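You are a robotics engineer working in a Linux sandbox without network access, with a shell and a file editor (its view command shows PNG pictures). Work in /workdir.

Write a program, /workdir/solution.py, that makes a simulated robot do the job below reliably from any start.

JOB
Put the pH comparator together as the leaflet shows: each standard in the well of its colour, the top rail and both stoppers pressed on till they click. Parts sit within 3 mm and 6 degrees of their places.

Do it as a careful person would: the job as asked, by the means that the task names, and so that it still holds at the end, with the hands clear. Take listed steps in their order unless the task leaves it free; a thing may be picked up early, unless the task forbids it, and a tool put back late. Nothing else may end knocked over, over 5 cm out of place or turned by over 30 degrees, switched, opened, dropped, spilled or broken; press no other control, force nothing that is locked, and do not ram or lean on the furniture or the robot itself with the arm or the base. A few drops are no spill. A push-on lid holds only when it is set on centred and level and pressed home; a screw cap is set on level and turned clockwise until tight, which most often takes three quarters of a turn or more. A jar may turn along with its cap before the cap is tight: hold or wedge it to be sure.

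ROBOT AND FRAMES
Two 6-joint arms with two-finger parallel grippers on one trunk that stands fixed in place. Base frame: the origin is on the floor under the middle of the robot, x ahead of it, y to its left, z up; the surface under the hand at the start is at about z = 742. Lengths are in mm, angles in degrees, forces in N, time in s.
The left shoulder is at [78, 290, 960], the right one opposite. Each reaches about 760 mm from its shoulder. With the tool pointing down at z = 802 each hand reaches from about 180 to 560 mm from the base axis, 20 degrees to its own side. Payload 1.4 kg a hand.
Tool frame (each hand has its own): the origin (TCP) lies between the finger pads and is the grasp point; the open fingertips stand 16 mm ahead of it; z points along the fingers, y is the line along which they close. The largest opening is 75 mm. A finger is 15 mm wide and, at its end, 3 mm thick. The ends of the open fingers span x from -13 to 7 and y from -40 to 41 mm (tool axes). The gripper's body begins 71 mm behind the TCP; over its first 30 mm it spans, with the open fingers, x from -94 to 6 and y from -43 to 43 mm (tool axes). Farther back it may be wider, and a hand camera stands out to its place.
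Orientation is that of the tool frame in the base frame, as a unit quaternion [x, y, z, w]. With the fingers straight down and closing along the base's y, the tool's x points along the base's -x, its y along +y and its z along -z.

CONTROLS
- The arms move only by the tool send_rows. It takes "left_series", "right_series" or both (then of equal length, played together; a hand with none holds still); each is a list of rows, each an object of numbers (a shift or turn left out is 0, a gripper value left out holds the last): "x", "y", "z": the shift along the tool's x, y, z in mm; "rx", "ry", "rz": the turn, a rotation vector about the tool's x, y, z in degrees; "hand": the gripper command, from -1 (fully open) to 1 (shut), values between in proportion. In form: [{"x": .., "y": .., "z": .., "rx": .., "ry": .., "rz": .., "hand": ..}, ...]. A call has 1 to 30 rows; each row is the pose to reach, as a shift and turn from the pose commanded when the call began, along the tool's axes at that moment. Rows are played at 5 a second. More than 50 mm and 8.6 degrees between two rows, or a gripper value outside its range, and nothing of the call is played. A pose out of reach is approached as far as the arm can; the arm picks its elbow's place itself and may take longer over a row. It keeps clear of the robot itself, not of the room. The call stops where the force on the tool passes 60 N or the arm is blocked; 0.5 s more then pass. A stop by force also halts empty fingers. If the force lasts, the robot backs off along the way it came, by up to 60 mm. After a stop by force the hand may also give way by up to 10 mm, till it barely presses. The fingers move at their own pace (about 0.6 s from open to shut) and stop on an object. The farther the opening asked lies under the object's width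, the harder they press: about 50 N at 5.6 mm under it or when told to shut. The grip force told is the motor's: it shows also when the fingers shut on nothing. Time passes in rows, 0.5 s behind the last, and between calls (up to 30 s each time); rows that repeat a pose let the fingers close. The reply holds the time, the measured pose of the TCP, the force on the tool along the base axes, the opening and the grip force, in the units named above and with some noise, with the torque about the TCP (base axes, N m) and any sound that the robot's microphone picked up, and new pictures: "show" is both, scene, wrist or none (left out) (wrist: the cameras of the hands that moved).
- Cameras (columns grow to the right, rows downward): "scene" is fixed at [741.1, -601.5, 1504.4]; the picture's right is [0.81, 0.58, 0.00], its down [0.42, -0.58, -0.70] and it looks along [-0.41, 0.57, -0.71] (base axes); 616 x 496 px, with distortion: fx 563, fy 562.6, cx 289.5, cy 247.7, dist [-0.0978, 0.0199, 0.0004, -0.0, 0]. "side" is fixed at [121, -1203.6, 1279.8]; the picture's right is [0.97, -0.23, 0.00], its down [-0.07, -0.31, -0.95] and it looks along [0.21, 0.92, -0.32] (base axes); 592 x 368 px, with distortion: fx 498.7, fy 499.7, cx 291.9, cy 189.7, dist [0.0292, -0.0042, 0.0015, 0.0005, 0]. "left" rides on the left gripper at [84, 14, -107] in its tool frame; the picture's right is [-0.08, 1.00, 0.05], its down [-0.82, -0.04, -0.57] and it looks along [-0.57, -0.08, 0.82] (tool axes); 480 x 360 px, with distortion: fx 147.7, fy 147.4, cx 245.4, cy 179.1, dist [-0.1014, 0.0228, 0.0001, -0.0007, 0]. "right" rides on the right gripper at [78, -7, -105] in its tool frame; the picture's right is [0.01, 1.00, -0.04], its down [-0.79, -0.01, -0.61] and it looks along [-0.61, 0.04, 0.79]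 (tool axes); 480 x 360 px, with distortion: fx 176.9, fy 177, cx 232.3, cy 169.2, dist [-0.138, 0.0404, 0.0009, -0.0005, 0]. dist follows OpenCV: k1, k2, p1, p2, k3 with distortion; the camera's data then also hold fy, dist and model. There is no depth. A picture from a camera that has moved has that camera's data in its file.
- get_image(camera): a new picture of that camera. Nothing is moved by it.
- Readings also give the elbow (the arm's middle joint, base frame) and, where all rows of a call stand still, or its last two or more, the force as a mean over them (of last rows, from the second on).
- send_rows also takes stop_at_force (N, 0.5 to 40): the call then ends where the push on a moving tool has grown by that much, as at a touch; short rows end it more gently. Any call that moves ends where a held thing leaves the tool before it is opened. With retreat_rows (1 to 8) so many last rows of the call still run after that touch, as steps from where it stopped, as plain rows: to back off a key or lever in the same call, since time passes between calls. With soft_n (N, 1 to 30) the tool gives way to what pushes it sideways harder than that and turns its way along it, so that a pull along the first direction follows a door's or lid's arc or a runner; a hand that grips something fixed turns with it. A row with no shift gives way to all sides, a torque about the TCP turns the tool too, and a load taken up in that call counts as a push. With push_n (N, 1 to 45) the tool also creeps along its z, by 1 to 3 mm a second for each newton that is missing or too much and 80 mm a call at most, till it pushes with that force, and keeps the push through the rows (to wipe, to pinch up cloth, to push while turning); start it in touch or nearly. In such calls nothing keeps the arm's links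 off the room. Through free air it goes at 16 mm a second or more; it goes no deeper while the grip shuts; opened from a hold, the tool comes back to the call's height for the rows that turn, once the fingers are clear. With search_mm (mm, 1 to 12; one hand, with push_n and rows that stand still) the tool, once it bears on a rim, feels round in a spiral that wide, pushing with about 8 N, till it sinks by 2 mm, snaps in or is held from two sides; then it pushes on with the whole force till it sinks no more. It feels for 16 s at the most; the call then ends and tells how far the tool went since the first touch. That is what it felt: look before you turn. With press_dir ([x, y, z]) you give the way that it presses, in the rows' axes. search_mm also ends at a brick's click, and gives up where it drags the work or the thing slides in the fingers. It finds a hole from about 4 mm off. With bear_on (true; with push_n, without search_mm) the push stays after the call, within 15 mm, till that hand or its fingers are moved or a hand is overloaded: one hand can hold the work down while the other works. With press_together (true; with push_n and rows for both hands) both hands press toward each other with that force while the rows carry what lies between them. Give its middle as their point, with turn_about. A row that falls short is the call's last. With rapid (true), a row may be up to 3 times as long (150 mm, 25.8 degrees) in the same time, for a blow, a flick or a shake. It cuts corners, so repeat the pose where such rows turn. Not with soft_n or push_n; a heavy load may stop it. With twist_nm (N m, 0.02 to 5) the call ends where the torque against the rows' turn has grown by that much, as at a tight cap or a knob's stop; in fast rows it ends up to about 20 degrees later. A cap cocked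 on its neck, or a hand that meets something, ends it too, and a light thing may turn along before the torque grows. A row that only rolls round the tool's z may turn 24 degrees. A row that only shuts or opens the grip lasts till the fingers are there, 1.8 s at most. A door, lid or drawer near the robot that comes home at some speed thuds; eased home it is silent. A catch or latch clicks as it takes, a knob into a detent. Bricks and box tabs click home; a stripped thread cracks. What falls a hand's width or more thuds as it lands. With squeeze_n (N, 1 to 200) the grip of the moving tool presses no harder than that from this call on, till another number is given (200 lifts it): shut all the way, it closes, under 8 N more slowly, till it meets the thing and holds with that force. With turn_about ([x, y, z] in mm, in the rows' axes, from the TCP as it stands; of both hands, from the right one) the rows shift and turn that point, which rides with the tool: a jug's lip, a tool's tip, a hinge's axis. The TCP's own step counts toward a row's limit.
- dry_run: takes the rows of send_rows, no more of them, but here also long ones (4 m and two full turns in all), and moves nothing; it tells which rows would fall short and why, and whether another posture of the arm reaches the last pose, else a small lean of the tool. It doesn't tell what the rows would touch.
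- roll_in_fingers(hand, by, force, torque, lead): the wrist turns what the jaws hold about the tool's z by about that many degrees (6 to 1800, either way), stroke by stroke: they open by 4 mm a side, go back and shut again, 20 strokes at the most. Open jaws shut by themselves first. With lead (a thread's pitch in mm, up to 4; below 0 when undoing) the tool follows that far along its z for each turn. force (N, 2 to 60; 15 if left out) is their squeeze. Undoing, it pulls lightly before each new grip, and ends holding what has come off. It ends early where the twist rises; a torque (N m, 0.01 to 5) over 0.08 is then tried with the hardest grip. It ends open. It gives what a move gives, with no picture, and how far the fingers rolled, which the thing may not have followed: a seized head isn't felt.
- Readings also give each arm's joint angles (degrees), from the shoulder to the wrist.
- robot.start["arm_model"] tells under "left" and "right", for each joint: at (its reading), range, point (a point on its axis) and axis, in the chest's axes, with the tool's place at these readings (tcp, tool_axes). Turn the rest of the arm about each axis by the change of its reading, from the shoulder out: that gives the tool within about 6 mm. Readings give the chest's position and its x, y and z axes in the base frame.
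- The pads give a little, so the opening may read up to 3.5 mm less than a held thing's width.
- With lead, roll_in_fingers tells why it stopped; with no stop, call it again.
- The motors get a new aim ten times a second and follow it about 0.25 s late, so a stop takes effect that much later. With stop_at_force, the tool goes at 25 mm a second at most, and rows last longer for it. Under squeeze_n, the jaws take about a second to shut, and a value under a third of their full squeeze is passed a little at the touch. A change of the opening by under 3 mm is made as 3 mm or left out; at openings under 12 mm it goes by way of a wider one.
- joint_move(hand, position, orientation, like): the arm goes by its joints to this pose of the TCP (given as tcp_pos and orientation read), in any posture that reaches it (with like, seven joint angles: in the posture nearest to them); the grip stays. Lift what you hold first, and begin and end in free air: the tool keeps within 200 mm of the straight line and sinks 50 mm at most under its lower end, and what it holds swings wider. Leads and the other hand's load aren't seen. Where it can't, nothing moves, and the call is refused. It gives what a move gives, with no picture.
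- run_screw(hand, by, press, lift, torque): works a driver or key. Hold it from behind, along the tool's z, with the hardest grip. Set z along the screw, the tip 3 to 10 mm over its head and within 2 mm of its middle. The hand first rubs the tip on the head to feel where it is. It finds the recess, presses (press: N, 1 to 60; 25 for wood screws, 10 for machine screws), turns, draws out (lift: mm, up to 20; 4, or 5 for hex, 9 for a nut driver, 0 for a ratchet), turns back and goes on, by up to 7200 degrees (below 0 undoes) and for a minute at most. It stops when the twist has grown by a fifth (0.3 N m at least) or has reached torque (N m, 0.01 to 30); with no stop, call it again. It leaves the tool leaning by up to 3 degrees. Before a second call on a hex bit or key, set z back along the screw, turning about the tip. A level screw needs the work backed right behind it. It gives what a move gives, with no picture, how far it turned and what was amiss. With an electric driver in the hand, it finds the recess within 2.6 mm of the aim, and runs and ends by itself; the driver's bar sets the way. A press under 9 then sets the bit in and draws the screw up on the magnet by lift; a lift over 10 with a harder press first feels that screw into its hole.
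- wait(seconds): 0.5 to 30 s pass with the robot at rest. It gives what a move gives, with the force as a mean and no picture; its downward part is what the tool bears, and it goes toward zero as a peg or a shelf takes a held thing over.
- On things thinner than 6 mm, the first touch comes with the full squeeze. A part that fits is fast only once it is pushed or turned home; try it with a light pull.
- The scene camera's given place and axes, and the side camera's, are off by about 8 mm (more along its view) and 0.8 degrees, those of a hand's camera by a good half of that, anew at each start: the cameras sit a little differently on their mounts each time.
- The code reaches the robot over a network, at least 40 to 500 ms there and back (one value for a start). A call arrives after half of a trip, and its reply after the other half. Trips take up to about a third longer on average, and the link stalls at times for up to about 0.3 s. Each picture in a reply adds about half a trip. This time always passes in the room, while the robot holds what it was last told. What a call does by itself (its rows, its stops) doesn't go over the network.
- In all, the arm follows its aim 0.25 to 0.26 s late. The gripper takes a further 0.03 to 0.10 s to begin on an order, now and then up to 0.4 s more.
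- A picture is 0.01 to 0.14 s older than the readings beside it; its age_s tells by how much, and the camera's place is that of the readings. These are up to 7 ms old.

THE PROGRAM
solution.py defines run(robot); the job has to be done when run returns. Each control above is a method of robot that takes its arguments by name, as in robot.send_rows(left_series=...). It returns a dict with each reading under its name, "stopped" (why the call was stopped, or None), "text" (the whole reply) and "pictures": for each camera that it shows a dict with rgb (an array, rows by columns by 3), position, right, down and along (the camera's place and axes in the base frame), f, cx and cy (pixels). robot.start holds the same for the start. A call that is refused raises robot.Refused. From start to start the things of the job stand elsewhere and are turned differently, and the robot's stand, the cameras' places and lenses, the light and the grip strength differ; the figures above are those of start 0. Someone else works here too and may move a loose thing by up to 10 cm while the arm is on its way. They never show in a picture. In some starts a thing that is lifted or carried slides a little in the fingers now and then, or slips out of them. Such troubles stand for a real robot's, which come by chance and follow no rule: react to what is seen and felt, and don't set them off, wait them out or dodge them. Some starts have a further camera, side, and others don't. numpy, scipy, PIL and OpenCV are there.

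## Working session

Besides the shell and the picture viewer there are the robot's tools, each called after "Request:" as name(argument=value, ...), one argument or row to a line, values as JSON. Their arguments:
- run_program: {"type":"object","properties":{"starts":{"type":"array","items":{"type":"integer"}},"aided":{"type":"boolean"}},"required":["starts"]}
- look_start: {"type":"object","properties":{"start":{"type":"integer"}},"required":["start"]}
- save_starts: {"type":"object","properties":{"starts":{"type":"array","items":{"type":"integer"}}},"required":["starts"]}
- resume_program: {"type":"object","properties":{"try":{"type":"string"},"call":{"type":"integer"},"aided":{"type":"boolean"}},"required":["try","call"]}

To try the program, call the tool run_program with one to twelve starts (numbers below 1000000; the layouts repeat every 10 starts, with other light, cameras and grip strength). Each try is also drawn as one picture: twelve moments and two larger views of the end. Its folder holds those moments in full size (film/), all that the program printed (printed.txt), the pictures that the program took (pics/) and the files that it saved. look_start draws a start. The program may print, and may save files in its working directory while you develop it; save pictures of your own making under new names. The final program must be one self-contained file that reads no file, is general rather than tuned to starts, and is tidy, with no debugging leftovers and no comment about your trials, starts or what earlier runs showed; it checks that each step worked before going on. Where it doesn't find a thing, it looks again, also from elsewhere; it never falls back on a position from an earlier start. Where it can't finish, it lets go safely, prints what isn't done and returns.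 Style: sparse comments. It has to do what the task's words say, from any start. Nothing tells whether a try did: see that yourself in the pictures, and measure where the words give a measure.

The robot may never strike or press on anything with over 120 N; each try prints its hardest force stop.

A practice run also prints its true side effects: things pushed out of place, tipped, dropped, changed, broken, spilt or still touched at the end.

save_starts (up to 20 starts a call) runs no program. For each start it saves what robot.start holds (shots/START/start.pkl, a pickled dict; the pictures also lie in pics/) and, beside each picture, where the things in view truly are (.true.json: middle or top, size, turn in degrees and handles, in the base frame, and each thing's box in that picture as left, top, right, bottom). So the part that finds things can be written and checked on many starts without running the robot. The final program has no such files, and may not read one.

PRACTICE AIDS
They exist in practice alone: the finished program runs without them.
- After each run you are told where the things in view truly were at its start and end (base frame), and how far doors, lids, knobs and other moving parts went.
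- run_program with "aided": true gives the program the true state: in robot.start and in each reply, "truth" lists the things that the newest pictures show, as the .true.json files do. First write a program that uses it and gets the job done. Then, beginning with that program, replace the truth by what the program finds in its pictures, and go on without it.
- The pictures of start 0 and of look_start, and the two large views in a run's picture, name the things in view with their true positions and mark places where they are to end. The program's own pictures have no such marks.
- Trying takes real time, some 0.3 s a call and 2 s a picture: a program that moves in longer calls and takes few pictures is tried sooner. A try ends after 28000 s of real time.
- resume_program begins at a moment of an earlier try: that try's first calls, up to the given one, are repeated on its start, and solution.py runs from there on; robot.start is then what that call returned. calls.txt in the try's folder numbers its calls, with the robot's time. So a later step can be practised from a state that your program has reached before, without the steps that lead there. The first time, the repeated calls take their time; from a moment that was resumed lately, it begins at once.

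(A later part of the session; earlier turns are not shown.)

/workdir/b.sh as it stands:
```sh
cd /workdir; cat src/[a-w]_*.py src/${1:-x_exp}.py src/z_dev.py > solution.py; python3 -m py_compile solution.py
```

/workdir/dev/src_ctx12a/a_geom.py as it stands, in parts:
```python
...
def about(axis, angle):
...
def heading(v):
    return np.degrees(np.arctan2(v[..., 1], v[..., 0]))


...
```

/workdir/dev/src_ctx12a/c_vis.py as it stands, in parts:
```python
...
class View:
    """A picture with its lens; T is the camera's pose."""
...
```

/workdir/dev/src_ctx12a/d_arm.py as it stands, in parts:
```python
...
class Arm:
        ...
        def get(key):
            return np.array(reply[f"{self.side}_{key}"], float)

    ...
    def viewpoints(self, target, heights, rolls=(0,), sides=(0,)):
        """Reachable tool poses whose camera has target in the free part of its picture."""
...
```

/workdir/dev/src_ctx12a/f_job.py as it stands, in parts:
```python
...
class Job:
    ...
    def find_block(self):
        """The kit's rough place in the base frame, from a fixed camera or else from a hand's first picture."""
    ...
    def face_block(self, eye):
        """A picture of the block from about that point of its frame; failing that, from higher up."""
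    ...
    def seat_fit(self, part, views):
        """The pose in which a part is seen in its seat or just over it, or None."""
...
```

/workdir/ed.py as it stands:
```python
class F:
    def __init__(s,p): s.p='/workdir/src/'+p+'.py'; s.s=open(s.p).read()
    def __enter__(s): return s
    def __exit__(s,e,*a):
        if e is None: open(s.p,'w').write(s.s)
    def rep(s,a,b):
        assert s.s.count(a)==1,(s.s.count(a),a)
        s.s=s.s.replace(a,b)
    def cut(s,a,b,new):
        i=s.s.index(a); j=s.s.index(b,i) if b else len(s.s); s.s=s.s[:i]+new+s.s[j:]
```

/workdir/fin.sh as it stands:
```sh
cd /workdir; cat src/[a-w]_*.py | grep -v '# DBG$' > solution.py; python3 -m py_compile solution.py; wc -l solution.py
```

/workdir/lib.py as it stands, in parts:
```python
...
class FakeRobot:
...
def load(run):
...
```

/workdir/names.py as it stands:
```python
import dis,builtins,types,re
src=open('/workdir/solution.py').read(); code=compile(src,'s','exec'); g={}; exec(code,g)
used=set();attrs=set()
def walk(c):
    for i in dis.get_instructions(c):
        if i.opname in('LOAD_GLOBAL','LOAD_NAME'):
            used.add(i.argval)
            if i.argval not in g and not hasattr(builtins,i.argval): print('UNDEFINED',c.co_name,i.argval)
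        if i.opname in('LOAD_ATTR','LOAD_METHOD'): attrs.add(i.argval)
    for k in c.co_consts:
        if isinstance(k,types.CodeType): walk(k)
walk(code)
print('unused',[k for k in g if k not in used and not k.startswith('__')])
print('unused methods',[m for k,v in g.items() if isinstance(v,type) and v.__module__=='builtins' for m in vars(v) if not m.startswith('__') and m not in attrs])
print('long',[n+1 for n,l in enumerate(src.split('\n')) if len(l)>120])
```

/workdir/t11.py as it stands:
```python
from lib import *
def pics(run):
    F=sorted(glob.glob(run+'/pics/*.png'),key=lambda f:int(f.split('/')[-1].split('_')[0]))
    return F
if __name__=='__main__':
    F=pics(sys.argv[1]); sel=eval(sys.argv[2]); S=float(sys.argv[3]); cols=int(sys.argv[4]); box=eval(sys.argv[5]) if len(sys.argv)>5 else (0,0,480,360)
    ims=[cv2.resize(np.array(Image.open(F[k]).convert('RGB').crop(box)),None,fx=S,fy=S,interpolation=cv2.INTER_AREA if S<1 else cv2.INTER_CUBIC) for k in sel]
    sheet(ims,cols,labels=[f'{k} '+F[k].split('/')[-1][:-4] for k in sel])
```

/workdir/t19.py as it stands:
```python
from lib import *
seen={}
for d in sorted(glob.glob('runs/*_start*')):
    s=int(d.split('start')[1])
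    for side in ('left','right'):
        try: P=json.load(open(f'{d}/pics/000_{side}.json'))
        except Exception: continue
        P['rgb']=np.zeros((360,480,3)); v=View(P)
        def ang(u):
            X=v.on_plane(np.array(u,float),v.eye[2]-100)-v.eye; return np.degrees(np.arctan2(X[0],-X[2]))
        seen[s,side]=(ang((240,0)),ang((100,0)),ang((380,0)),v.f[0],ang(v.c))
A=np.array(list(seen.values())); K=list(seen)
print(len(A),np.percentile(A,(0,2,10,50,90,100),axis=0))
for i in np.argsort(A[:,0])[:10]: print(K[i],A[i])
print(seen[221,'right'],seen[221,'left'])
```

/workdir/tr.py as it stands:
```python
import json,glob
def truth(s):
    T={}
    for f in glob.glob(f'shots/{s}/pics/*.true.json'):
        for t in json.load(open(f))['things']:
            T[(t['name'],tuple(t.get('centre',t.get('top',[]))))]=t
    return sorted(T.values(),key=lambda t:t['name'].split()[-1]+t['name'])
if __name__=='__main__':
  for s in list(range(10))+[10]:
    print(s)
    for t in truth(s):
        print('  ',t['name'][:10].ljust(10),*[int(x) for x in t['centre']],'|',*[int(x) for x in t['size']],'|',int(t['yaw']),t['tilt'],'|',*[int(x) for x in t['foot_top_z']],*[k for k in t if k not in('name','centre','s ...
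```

```bash
cd /workdir; export OMP_NUM_THREADS=1 OPENBLAS_NUM_THREADS=1; cat >> t19.py <<'E'
for i in np.argsort(-A[:,0])[:22]: print(K[i],A[i],[d.split('/')[1][:3] for d in sorted(glob.glob(f'runs/*_start{K[i][0]}'))])
print(np.sort(A[:,3])[-25:])
E
python3 t19.py | tail -25
```

```text
(38, 'right') [-19.61 -13.49 -24.15 149.8   33.46]
(np.float64(-0.7220044445029916), np.float64(-0.7052133650814317), np.float64(-3.2689490018838376), np.float64(270.4), np.float64(33.34615500658424)) (np.float64(-9.58330813520078), np.float64(-13.844323190935967), np.float64(-4.629330767364219), np.float64(191.3), np.float64(34.49624789180112))
(174, 'right') [  6.91   9.65   1.33 263.4   42.36] ['051', '052']
(203, 'right') [  4.15   2.97   3.12 239.3   41.13] ['053']
(136, 'left') [  3.39  -2.12   6.86 279.4   34.95] ['046']
(52, 'right') [  0.97  -0.24  -0.91 242.4   38.62] ['037']
(32, 'left') [ -0.63  -3.63  -1.05 221.6   40.81] ['031', '033', '034']
(221, 'right') [ -0.72  -0.71  -3.27 270.4   33.35] ['055']
(103, 'left') [ -0.81  -6.61   2.23 222.5   39.81] ['038']
(213, 'left') [ -3.39  -4.05  -4.67 247.4   32.92] ['053']
(163, 'right') [ -3.4    0.17  -9.8  222.4   36.37] ['050']
(143, 'right') [ -3.66  -3.12  -7.72 206.3   38.48] ['047']
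(151, 'left') [ -5.11  -5.88  -3.18 192.1   40.41] ['050', '051', '052']
(204, 'left') [ -5.17  -7.06  -2.69 183.4   42.12] ['053']
(132, 'right') [ -5.22  -3.06 -10.96 211.    35.36] ['046', '048', '049', '050', '051', '052']
(126, 'right') [ -5.6   -5.95  -3.87 182.6   41.14] ['045']
(228, 'right') [ -5.95  -0.32 -11.21 168.8   41.6 ] ['055']
(227, 'right') [ -6.14  -2.55  -9.63 187.7   38.14] ['055']
(38, 'left') [ -6.6  -13.61  -5.72 210.5   39.17] ['032']
(29, 'left') [ -6.69 -10.77  -1.95 174.8   40.26] ['031']
(37, 'right') [ -6.77  -0.48 -11.85 168.3   40.89] ['032']
(46, 'right') [ -6.84  -6.1  -11.1  226.5   33.68] ['037']
(42, 'left') [ -7.   -10.18  -3.02 177.7   40.22] ['036']
(229, 'right') [ -7.    -2.67 -10.39 176.1   39.4 ] ['055']
[182.9 183.4 185.3 185.8 187.4 187.7 191.3 192.1 198.1 206.3 207.  210.5 211.  213.7 221.6 222.4 222.5 224.4 226.5 239.3 242.4 247.4 263.4 270.4 279.4]
```

```bash
cd /workdir; export OMP_NUM_THREADS=1 OPENBLAS_NUM_THREADS=1; grep -l "wasn't between" runs/04[5-9]*/out.txt runs/05*/out.txt runs/05*/printed.txt; grep -h "wasn't between" -B1 runs/04[5-9]*/out.txt runs/05*/out.txt | cut -c1-250; ls runs/055_start222/pics/*.png | wc -l; python3 t11.py runs/055_start222 'range(-28,-10)' 0.6 6 '(60,0,420,280)'
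```

```text
runs/045_start122/out.txt
runs/045_start124/out.txt
runs/050_start151/out.txt
runs/050_start153/out.txt
runs/052_start175/out.txt
runs/053_start201/printed.txt
runs/053_start208/printed.txt
runs/053_start211/printed.txt
runs/055_start222/printed.txt
runs/055_start232/printed.txt
  lifts [0.4 0.4] 0.38 0.75
middle stopper right 15 6  1.8 check [ 0.  -0.1 -0. ] 0.61 0.67 1.0 middle stopper: it wasn't between the fingers
--
    24 90 [ 1.4 -0.8 27.2] [-40.5  18.5  60.5] True
outer stopper right 21 5  1.8 check [-0.2 -0.   0. ] 0.36 0.67 1.3 1.1 outer stopper: it wasn't between the fingers
--
found [-238. -536.    1.] 90 -90
outer cell right 0 25 relay 1.4 check [-1.3 -0.8  0.1] 0.19 0 2.4 2.2 1.5 outer cell: it wasn't between the fingers
--
found [-116.  240.   34.] 90 0
outer cell left 0 23 relay 0.7 check [1.2 3.3 0. ] 0.27 0.72 1.0 outer cell: it wasn't between the fingers
found [-26. 298.  34.] 92 0
outer cell left 2 26 relay 1.3 check [ 0.4 -5.6  1. ] 0.33 0.7 0.8 outer cell: it wasn't between the fingers
found [-75. 296.  29.] 90 0
outer cell left 0 25 relay 2.3 0.8 check [ 0.9 -1.3 -0.1] 0.31 0.7 0.7 outer cell: it wasn't between the fingers
found [-76. 240.  33.] 89 0
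outer cell left 33 26 relay 0.9 check [-5.3 -5.8  0.2] 0.38 0.68 0.6 outer cell: it wasn't between the fingers
--
found [-114.  205.    9.] 67 88
top rail left 23 59 relay 0.9 check [-0.  -0.8  0.1] 0.33 0.62 2.0 1.7 0.8 top rail: it wasn't between the fingers
--
  lifts [-0. -0.] 0.59 0.75
top rail right 0 9  1.1 check [ 0.2 -0.  -0.1] 0.69 0.66 1.0 top rail: it wasn't between the fingers
116
```

View /workdir/v/a.png

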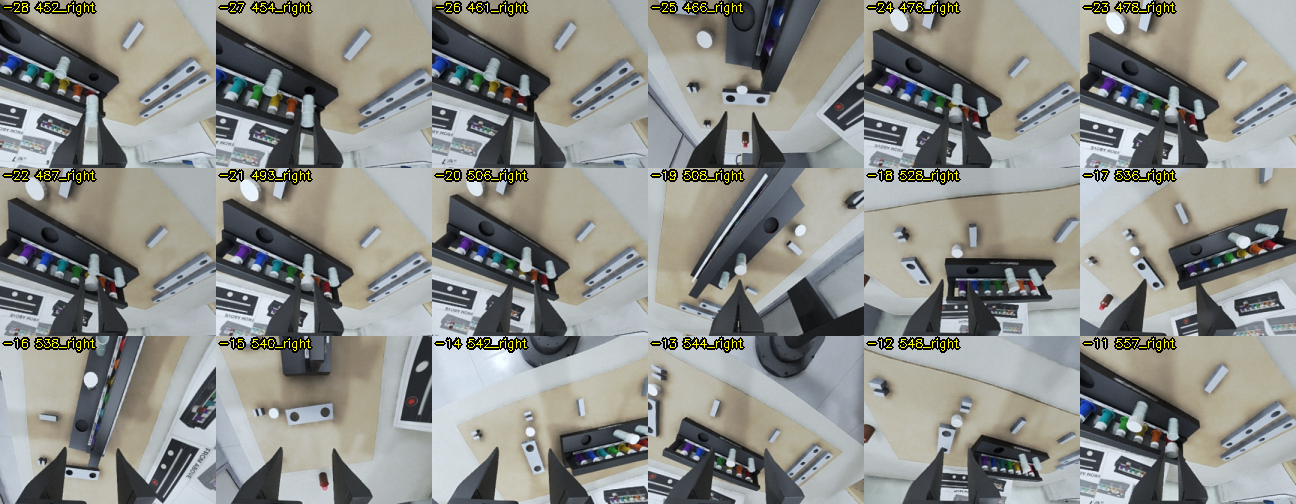

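```bash
cd /workdir; export OMP_NUM_THREADS=1 OPENBLAS_NUM_THREADS=1; grep -n "viewpoints\|angles\[" src/*.py; python3 - <<'E'
from ed import F
with F('d_arm') as f:
    f.rep('''        self.bracket = inv(self.reading) @ View(robot.start["pictures"][side]).T
''','''        view = View(robot.start["pictures"][side])
        self.bracket = inv(self.reading) @ view.T
        # The camera sees freely from its picture's top edge to the fingertips; gaze is the angle halfway.
        edge = np.arcsin(-self.bracket[0, 2]) - np.arctan(np.interp(view.c[1] / view.f[1], *view.radii))
        self.gaze = max(10, (np.degrees(edge) + 33) / 2)
''')
    f.rep('''(2, 10, 18), sides, heights)''','''(-8, 0, 8), sides, heights)''')
    f.rep('''about(1, -ahead) @''','''about(1, -self.gaze - ahead) @''')
with F('f_job') as f:
    f.rep('''4 * abs(angles[:, 2] - 10)''','''4 * abs(angles[:, 2])''')
    f.rep(''' + abs(angles[:, 2] - 10)''',''' + abs(angles[:, 2])''')
    f.rep('''        views = [self.face_block((-150, y, 170)) for y in (-90, 0, 90)]
        fits = {part: self.seat_fit(part, views) for part in self.seated if part.kind not in ("screen", "cell")}
        return [part for part, T in fits.items()
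                if T is None or part.kind != "standard" and T[2, 3] > part.seat.T[2, 3] + 3]
''','''        def sits(part, views):
            T = self.seat_fit(part, views)
            return T is not None and (part.kind == "standard" or T[2, 3] < part.seat.T[2, 3] + 3)

        views = [self.face_block((-150, y, 170)) for y in (-90, 0, 90)]
        doubtful = [part for part in self.seated if part.kind not in ("screen", "cell") and not sits(part, views)]
        return [part for part in doubtful
                if not sits(part, [self.face_block((-130, part.seat.local[1, 3] + y, 190)) for y in (-60, 30)])]
''')
E
sh fin.sh; python3 names.py; sh b.sh x_full; cat > t20.py <<'E'
from lib import *
for r in ('runs/052_start174','runs/054_start211','runs/046_start136'):
    L,V,arms=load(r); print(r,[round(a.gaze,1) for a in arms.values()])
    for a in arms.values():
        T,eye,ang=a.viewpoints(np.array([0,0,45.]),range(150,301,25),sides=(-15,0,15)); print(len(T),end=' ')
    print()
E
python3 t20.py; cat an.sh
```

```text
src/d_arm.py:394:    def viewpoints(self, target, heights, rolls=(0,), sides=(0,)):
src/f_job.py:165:        T, eye, _ = arm.viewpoints(RINGS[3] - [15, 0, 0], (170, 200, 240, 280), (-25, 0, 25), (-25, 0, 25))
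src/f_job.py:190:                T, eye, angles = arm.viewpoints(target, (height,))
src/f_job.py:191:                cost = norm(eye[:, :2] - target[:2], axis=1) + abs(angles[:, 0]) + 4 * abs(angles[:, 2] - 10)
src/f_job.py:257:                T, eyes, angles = arm.viewpoints(target, range(150, 301, 25), sides=(-15, 0, 15))
src/f_job.py:258:                cost = norm(eyes - apply(self.block.T, eye) - rise * UP, axis=1) + abs(angles[:, 2] - 10)
1967 solution.py
unused ['run']
unused methods []
long []
runs/052_start174 [10, np.float64(19.8)]
1007 780 
runs/054_start211 [np.float64(12.1), np.float64(13.2)]
452 252 
runs/046_start136 [np.float64(17.7), 10]
778 715 
python3 st.py $1
for d in runs/$1*; do echo "== ${d#runs/} snaps $(grep -c 'heard: snap' $d/out.txt)"; sh o.sh ${d#runs/} | grep -oE '(!!|[a-z]+ [a-z]+: (it|the|no)|[a-z]+ hand:|found|heard: [^s]|regrip|Stopped|Not in|Trace).*' | cut -c1-90 | uniq -c | head -${2:-12} | tr -s ' ' | tr '\n' '|'; echo; done
```

```bash
cd /workdir; cat > t21.py <<'E'
import glob,json,collections,numpy as np
from PIL import Image
C=collections.defaultdict(set); D=collections.defaultdict(dict)
for f in glob.glob('runs/*_start*/pics/000_*.json')+glob.glob('shots/*/pics/000_*.json'):
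    if 'true' in f: continue
    s=int(f.split('/')[1].split('start')[-1]); P=json.load(open(f)); cam=f[:-5].split('_')[-1]
    im=Image.open(f[:-4]+'png')
    k='hand' if cam in('left','right') else cam
    C[k,P.get('model'),im.size if k=='hand' else None].add(s)
    D[k][s,cam]=[P['f'],*P.get('dist',[0]*5)[:2],np.array(im.convert('L')).mean()]
for k,v in C.items(): print(k,len(v))
np.set_printoptions(suppress=True,precision=3)
for k,v in D.items(): print(k); print(np.percentile(list(v.values()),(0,5,50,95,100),axis=0))
E
python3 t21.py; ls shots | wc -l
```

```text
('hand', 'radial', (480, 360)) 126
('scene', 'radial', None) 126
('side', 'radial', None) 126
hand
[[136.8    -0.149  -0.005  89.147]
 [147.03   -0.144   0.005 114.161]
 [164.8    -0.112   0.028 138.49 ]
 [212.215  -0.076   0.045 162.299]
 [279.4    -0.071   0.062 178.168]]
scene
[[428.7    -0.105  -0.014  98.876]
 [456.65   -0.102  -0.002 116.486]
 [570.35   -0.06    0.018 136.555]
 [648.4    -0.032   0.036 158.103]
 [654.9    -0.028   0.054 171.213]]
side
[[337.6    -0.004  -0.035  99.885]
 [365.1     0.     -0.025 117.743]
 [498.7     0.033  -0.008 139.539]
 [517.625   0.068   0.01  163.549]
 [524.1     0.075   0.022 180.317]]
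20
```

Request:
save_starts(
  starts=[1000,1001,1002,1003,1004,1005,1006,1007,1008,1009,1010,1011,1012,1013,1014,1015,1016,1017,1018,1019],
)

```text
shots/1000: start.pkl, pics/000_scene.true.json, pics/000_right.true.json, pics/000_left.true.json, pics/000_side.true.json
shots/1001: start.pkl, pics/000_scene.true.json, pics/000_right.true.json, pics/000_left.true.json, pics/000_side.true.json
shots/1002: start.pkl, pics/000_scene.true.json, pics/000_right.true.json, pics/000_left.true.json, pics/000_side.true.json
shots/1003: start.pkl, pics/000_scene.true.json, pics/000_right.true.json, pics/000_left.true.json, pics/000_side.true.json
shots/1004: start.pkl, pics/000_scene.true.json, pics/000_right.true.json, pics/000_left.true.json, pics/000_side.true.json
shots/1005: start.pkl, pics/000_scene.true.json, pics/000_right.true.json, pics/000_left.true.json, pics/000_side.true.json
shots/1006: start.pkl, pics/000_scene.true.json, pics/000_right.true.json, pics/000_left.true.json, pics/000_side.true.json
shots/1007: start.pkl, pics/000_scene.true.json, pics/000_right.true.json, pics/000_left.true.json, pics/000_side.true.json
shots/1008: start.pkl, pics/000_scene.true.json, pics/000_right.true.json, pics/000_left.true.json, pics/000_side.true.json
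shots/1009: start.pkl, pics/000_scene.true.json, pics/000_right.true.json, pics/000_left.true.json, pics/000_side.true.json
shots/1010: start.pkl, pics/000_scene.true.json, pics/000_right.true.json, pics/000_left.true.json, pics/000_side.true.json
shots/1011: start.pkl, pics/000_scene.true.json, pics/000_right.true.json, pics/000_left.true.json, pics/000_side.true.json
shots/1012: start.pkl, pics/000_scene.true.json, pics/000_right.true.json, pics/000_left.true.json, pics/000_side.true.json
shots/1013: start.pkl, pics/000_scene.true.json, pics/000_right.true.json, pics/000_left.true.json, pics/000_side.true.json
shots/1014: start.pkl, pics/000_scene.true.json, pics/000_right.true.json, pics/000_left.true.json, pics/000_side.true.json
shots/1015: start.pkl, pics/000_scene.true.json, pics/000_right.true.json, pics/000_left.true.json, pics/000_side.true.json
shots/1016: start.pkl, pics/000_scene.true.json, pics/000_right.true.json, pics/000_left.true.json, pics/000_side.true.json
shots/1017: start.pkl, pics/000_scene.true.json, pics/000_right.true.json, pics/000_left.true.json, pics/000_side.true.json
shots/1018: start.pkl, pics/000_scene.true.json, pics/000_right.true.json, pics/000_left.true.json, pics/000_side.true.json
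shots/1019: start.pkl, pics/000_scene.true.json, pics/000_right.true.json, pics/000_left.true.json, pics/000_side.true.json
```

Request:
save_starts(
  starts=[1020,1021,1022,1023,1024,1025,1026,1027,1028,1029,1030,1031,1032,1033,1034,1035,1036,1037,1038,1039],
)

```text
shots/1020: start.pkl, pics/000_scene.true.json, pics/000_right.true.json, pics/000_left.true.json, pics/000_side.true.json
shots/1021: start.pkl, pics/000_scene.true.json, pics/000_right.true.json, pics/000_left.true.json, pics/000_side.true.json
shots/1022: start.pkl, pics/000_scene.true.json, pics/000_right.true.json, pics/000_left.true.json, pics/000_side.true.json
shots/1023: start.pkl, pics/000_scene.true.json, pics/000_right.true.json, pics/000_left.true.json, pics/000_side.true.json
shots/1024: start.pkl, pics/000_scene.true.json, pics/000_right.true.json, pics/000_left.true.json, pics/000_side.true.json
shots/1025: start.pkl, pics/000_scene.true.json, pics/000_right.true.json, pics/000_left.true.json, pics/000_side.true.json
shots/1026: start.pkl, pics/000_scene.true.json, pics/000_right.true.json, pics/000_left.true.json, pics/000_side.true.json
shots/1027: start.pkl, pics/000_scene.true.json, pics/000_right.true.json, pics/000_left.true.json, pics/000_side.true.json
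shots/1028: start.pkl, pics/000_scene.true.json, pics/000_right.true.json, pics/000_left.true.json, pics/000_side.true.json
shots/1029: start.pkl, pics/000_scene.true.json, pics/000_right.true.json, pics/000_left.true.json, pics/000_side.true.json
shots/1030: start.pkl, pics/000_scene.true.json, pics/000_right.true.json, pics/000_left.true.json, pics/000_side.true.json
shots/1031: start.pkl, pics/000_scene.true.json, pics/000_right.true.json, pics/000_left.true.json, pics/000_side.true.json
shots/1032: start.pkl, pics/000_scene.true.json, pics/000_right.true.json, pics/000_left.true.json, pics/000_side.true.json
shots/1033: start.pkl, pics/000_scene.true.json, pics/000_right.true.json, pics/000_left.true.json, pics/000_side.true.json
shots/1034: start.pkl, pics/000_scene.true.json, pics/000_right.true.json, pics/000_left.true.json, pics/000_side.true.json
shots/1035: start.pkl, pics/000_scene.true.json, pics/000_right.true.json, pics/000_left.true.json, pics/000_side.true.json
shots/1036: start.pkl, pics/000_scene.true.json, pics/000_right.true.json, pics/000_left.true.json, pics/000_side.true.json
shots/1037: start.pkl, pics/000_scene.true.json, pics/000_right.true.json, pics/000_left.true.json, pics/000_side.true.json
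shots/1038: start.pkl, pics/000_scene.true.json, pics/000_right.true.json, pics/000_left.true.json, pics/000_side.true.json
shots/1039: start.pkl, pics/000_scene.true.json, pics/000_right.true.json, pics/000_left.true.json, pics/000_side.true.json
```

Request:
save_starts(
  starts=[1040,1041,1042,1043,1044,1045,1046,1047,1048,1049,1050,1051,1052,1053,1054,1055,1056,1057,1058,1059],
)

```text
shots/1040: start.pkl, pics/000_scene.true.json, pics/000_right.true.json, pics/000_left.true.json, pics/000_side.true.json
shots/1041: start.pkl, pics/000_scene.true.json, pics/000_right.true.json, pics/000_left.true.json, pics/000_side.true.json
shots/1042: start.pkl, pics/000_scene.true.json, pics/000_right.true.json, pics/000_left.true.json, pics/000_side.true.json
shots/1043: start.pkl, pics/000_scene.true.json, pics/000_right.true.json, pics/000_left.true.json, pics/000_side.true.json
shots/1044: start.pkl, pics/000_scene.true.json, pics/000_right.true.json, pics/000_left.true.json, pics/000_side.true.json
shots/1045: start.pkl, pics/000_scene.true.json, pics/000_right.true.json, pics/000_left.true.json, pics/000_side.true.json
shots/1046: start.pkl, pics/000_scene.true.json, pics/000_right.true.json, pics/000_left.true.json, pics/000_side.true.json
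shots/1047: start.pkl, pics/000_scene.true.json, pics/000_right.true.json, pics/000_left.true.json, pics/000_side.true.json
shots/1048: start.pkl, pics/000_scene.true.json, pics/000_right.true.json, pics/000_left.true.json, pics/000_side.true.json
shots/1049: start.pkl, pics/000_scene.true.json, pics/000_right.true.json, pics/000_left.true.json, pics/000_side.true.json
shots/1050: start.pkl, pics/000_scene.true.json, pics/000_right.true.json, pics/000_left.true.json, pics/000_side.true.json
shots/1051: start.pkl, pics/000_scene.true.json, pics/000_right.true.json, pics/000_left.true.json, pics/000_side.true.json
shots/1052: start.pkl, pics/000_scene.true.json, pics/000_right.true.json, pics/000_left.true.json, pics/000_side.true.json
shots/1053: start.pkl, pics/000_scene.true.json, pics/000_right.true.json, pics/000_left.true.json, pics/000_side.true.json
shots/1054: start.pkl, pics/000_scene.true.json, pics/000_right.true.json, pics/000_left.true.json, pics/000_side.true.json
shots/1055: start.pkl, pics/000_scene.true.json, pics/000_right.true.json, pics/000_left.true.json, pics/000_side.true.json
shots/1056: start.pkl, pics/000_scene.true.json, pics/000_right.true.json, pics/000_left.true.json, pics/000_side.true.json
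shots/1057: start.pkl, pics/000_scene.true.json, pics/000_right.true.json, pics/000_left.true.json, pics/000_side.true.json
shots/1058: start.pkl, pics/000_scene.true.json, pics/000_right.true.json, pics/000_left.true.json, pics/000_side.true.json
shots/1059: start.pkl, pics/000_scene.true.json, pics/000_right.true.json, pics/000_left.true.json, pics/000_side.true.json
```

Request:
save_starts(
  starts=[1060,1061,1062,1063,1064,1065,1066,1067,1068,1069,1070,1071,1072,1073,1074,1075,1076,1077,1078,1079],
)

```text
shots/1060: start.pkl, pics/000_scene.true.json, pics/000_right.true.json, pics/000_left.true.json, pics/000_side.true.json
shots/1061: start.pkl, pics/000_scene.true.json, pics/000_right.true.json, pics/000_left.true.json, pics/000_side.true.json
shots/1062: start.pkl, pics/000_scene.true.json, pics/000_right.true.json, pics/000_left.true.json, pics/000_side.true.json
shots/1063: start.pkl, pics/000_scene.true.json, pics/000_right.true.json, pics/000_left.true.json, pics/000_side.true.json
shots/1064: start.pkl, pics/000_scene.true.json, pics/000_right.true.json, pics/000_left.true.json, pics/000_side.true.json
shots/1065: start.pkl, pics/000_scene.true.json, pics/000_right.true.json, pics/000_left.true.json, pics/000_side.true.json
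shots/1066: start.pkl, pics/000_scene.true.json, pics/000_right.true.json, pics/000_left.true.json, pics/000_side.true.json
shots/1067: start.pkl, pics/000_scene.true.json, pics/000_right.true.json, pics/000_left.true.json, pics/000_side.true.json
shots/1068: start.pkl, pics/000_scene.true.json, pics/000_right.true.json, pics/000_left.true.json, pics/000_side.true.json
shots/1069: start.pkl, pics/000_scene.true.json, pics/000_right.true.json, pics/000_left.true.json, pics/000_side.true.json
shots/1070: start.pkl, pics/000_scene.true.json, pics/000_right.true.json, pics/000_left.true.json, pics/000_side.true.json
shots/1071: start.pkl, pics/000_scene.true.json, pics/000_right.true.json, pics/000_left.true.json, pics/000_side.true.json
shots/1072: start.pkl, pics/000_scene.true.json, pics/000_right.true.json, pics/000_left.true.json, pics/000_side.true.json
shots/1073: start.pkl, pics/000_scene.true.json, pics/000_right.true.json, pics/000_left.true.json, pics/000_side.true.json
shots/1074: start.pkl, pics/000_scene.true.json, pics/000_right.true.json, pics/000_left.true.json, pics/000_side.true.json
shots/1075: start.pkl, pics/000_scene.true.json, pics/000_right.true.json, pics/000_left.true.json, pics/000_side.true.json
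shots/1076: start.pkl, pics/000_scene.true.json, pics/000_right.true.json, pics/000_left.true.json, pics/000_side.true.json
shots/1077: start.pkl, pics/000_scene.true.json, pics/000_right.true.json, pics/000_left.true.json, pics/000_side.true.json
shots/1078: start.pkl, pics/000_scene.true.json, pics/000_right.true.json, pics/000_left.true.json, pics/000_side.true.json
shots/1079: start.pkl, pics/000_scene.true.json, pics/000_right.true.json, pics/000_left.true.json, pics/000_side.true.json
```

Request:
save_starts(
  starts=[1080,1081,1082,1083,1084,1085,1086,1087,1088,1089,1090,1091,1092,1093,1094,1095,1096,1097,1098,1099],
)

```text
shots/1080: start.pkl, pics/000_scene.true.json, pics/000_right.true.json, pics/000_left.true.json, pics/000_side.true.json
shots/1081: start.pkl, pics/000_scene.true.json, pics/000_right.true.json, pics/000_left.true.json, pics/000_side.true.json
shots/1082: start.pkl, pics/000_scene.true.json, pics/000_right.true.json, pics/000_left.true.json, pics/000_side.true.json
shots/1083: start.pkl, pics/000_scene.true.json, pics/000_right.true.json, pics/000_left.true.json, pics/000_side.true.json
shots/1084: start.pkl, pics/000_scene.true.json, pics/000_right.true.json, pics/000_left.true.json, pics/000_side.true.json
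shots/1085: start.pkl, pics/000_scene.true.json, pics/000_right.true.json, pics/000_left.true.json, pics/000_side.true.json
shots/1086: start.pkl, pics/000_scene.true.json, pics/000_right.true.json, pics/000_left.true.json, pics/000_side.true.json
shots/1087: start.pkl, pics/000_scene.true.json, pics/000_right.true.json, pics/000_left.true.json, pics/000_side.true.json
shots/1088: start.pkl, pics/000_scene.true.json, pics/000_right.true.json, pics/000_left.true.json, pics/000_side.true.json
shots/1089: start.pkl, pics/000_scene.true.json, pics/000_right.true.json, pics/000_left.true.json, pics/000_side.true.json
shots/1090: start.pkl, pics/000_scene.true.json, pics/000_right.true.json, pics/000_left.true.json, pics/000_side.true.json
shots/1091: start.pkl, pics/000_scene.true.json, pics/000_right.true.json, pics/000_left.true.json, pics/000_side.true.json
shots/1092: start.pkl, pics/000_scene.true.json, pics/000_right.true.json, pics/000_left.true.json, pics/000_side.true.json
shots/1093: start.pkl, pics/000_scene.true.json, pics/000_right.true.json, pics/000_left.true.json, pics/000_side.true.json
shots/1094: start.pkl, pics/000_scene.true.json, pics/000_right.true.json, pics/000_left.true.json, pics/000_side.true.json
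shots/1095: start.pkl, pics/000_scene.true.json, pics/000_right.true.json, pics/000_left.true.json, pics/000_side.true.json
shots/1096: start.pkl, pics/000_scene.true.json, pics/000_right.true.json, pics/000_left.true.json, pics/000_side.true.json
shots/1097: start.pkl, pics/000_scene.true.json, pics/000_right.true.json, pics/000_left.true.json, pics/000_side.true.json
shots/1098: start.pkl, pics/000_scene.true.json, pics/000_right.true.json, pics/000_left.true.json, pics/000_side.true.json
shots/1099: start.pkl, pics/000_scene.true.json, pics/000_right.true.json, pics/000_left.true.json, pics/000_side.true.json
```

```bash
cd /workdir; export OMP_NUM_THREADS=1 OPENBLAS_NUM_THREADS=1; cat > t22.py <<'E'
from lib import *
rows={}
for s in range(1000,1100):
    st=pickle.load(open(f'shots/{s}/start.pkl','rb')); R=FakeRobot(st); R.get_image=lambda camera: dict(pictures=st['pictures'])
    job=Job(R); K=job.find_block()
    q=[]
    for side in('left','right'):
        g=cv2.cvtColor(st['pictures'][side]['rgb'].astype(np.uint8),cv2.COLOR_RGB2GRAY).astype(np.float32)
        noise=np.median(abs(cv2.Laplacian(g,-1))); 
        gx=np.hypot(cv2.Sobel(g,-1,1,0,ksize=1),cv2.Sobel(g,-1,0,1,ksize=1)); gb=cv2.GaussianBlur(g,(0,0),2); gy=np.hypot(cv2.Sobel(gb,-1,1,0,ksize=1),cv2.Sobel(gb,-1,0,1,ksize=1))
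        rgb=st['pictures'][side]['rgb'].reshape(-1,3).mean(0)
        q.append((st['pictures'][side]['f'],g.mean(),noise,np.percentile(gx,99.7)/np.percentile(gy,99.7),(g>250).mean(),rgb[0]/rgb[2]))
    rows[s]=(np.r_[K[:3,3],heading(K[:3,0])],np.array(q),[a.gaze for a in job.arms])
for L in range(10):
    A=np.array([rows[s][0] for s in rows if s%10==L]); print(L,np.median(A,0),abs(A-np.median(A,0)).max(0))
for k,name in enumerate(['f','mean','noise','sharp','sat','cast']):
    o=sorted(rows,key=lambda s:rows[s][1][:,k].mean())
    print(name,[(s,rows[s][1][:,k].round(2).tolist()) for s in o[:3]+o[-4:]])
o=sorted(rows,key=lambda s:-max(rows[s][2])); print([(s,np.round(rows[s][2],1).tolist()) for s in o[:8]])
E
python3 t22.py
```

```text
0 [485.93 -29.35 746.     5.89] [16.71 20.38  0.    0.86]
1 [604.78 100.55 746.     7.8 ] [10.41 30.95  0.    1.01]
2 [ 606.77 -152.19  746.     -1.7 ] [17.55 45.06  0.    1.23]
3 [627.45  10.07 746.     3.92] [28.17 17.14  0.    1.02]
4 [477.48  26.99 746.    14.15] [15.09 38.56  0.    0.73]
5 [535.3  -63.1  746.     7.15] [21.08 31.91  0.    0.57]
6 [506.93  15.97 746.    10.02] [17.56 39.52  0.    0.7 ]
7 [ 541.08 -211.53  746.     -6.65] [21.33 23.33  0.    0.6 ]
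8 [478.9  -61.06 746.    -1.51] [13.46 16.1   0.    1.42]
9 [ 600.06 -244.31  746.     -8.76] [21.13 29.07  0.    0.62]
f [(1046, [145.2, 154.2]), (1066, [153.2, 149.4]), (1007, [152.4, 152.2]), (1088, [208.7, 171.2]), (1010, [214.0, 174.1]), (1005, [228.9, 172.9]), (1035, [166.4, 293.1])]
mean [(1079, [122.22, 78.26]), (1086, [111.04, 92.71]), (1002, [111.55, 111.87]), (1060, [160.98, 159.58]), (1063, [169.54, 152.55]), (1064, [153.09, 176.41]), (1095, [182.06, 149.63])]
noise [(1015, [2.0, 2.0]), (1016, [2.0, 2.0]), (1019, [2.0, 2.0]), (1088, [6.0, 4.0]), (1098, [5.0, 5.0]), (1053, [6.0, 5.0]), (1079, [5.0, 6.0])]
sharp [(1019, [2.11, 1.86]), (1037, [1.86, 2.19]), (1086, [2.05, 2.11]), (1076, [3.05, 2.96]), (1095, [2.94, 3.3]), (1031, [3.63, 2.65]), (1096, [3.0, 3.31])]
sat [(1002, [0.0, 0.0]), (1008, [0.0, 0.0]), (1010, [0.0, 0.0]), (1028, [0.0, 0.11]), (1064, [0.0, 0.12]), (1095, [0.28, 0.01]), (1005, [0.31, 0.0])]
cast [(1003, [0.98, 0.96]), (1007, [0.97, 0.97]), (1039, [0.99, 1.0]), (1036, [1.22, 1.29]), (1047, [1.22, 1.32]), (1099, [1.43, 1.2]), (1070, [1.4, 1.27])]
[(1035, [11.8, 17.5]), (1005, [17.2, 10.4]), (1018, [15.1, 10.0]), (1012, [14.3, 10.0]), (1027, [14.1, 10.0]), (1076, [14.0, 10.0]), (1010, [13.9, 12.8]), (1024, [10.2, 13.5])]
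```

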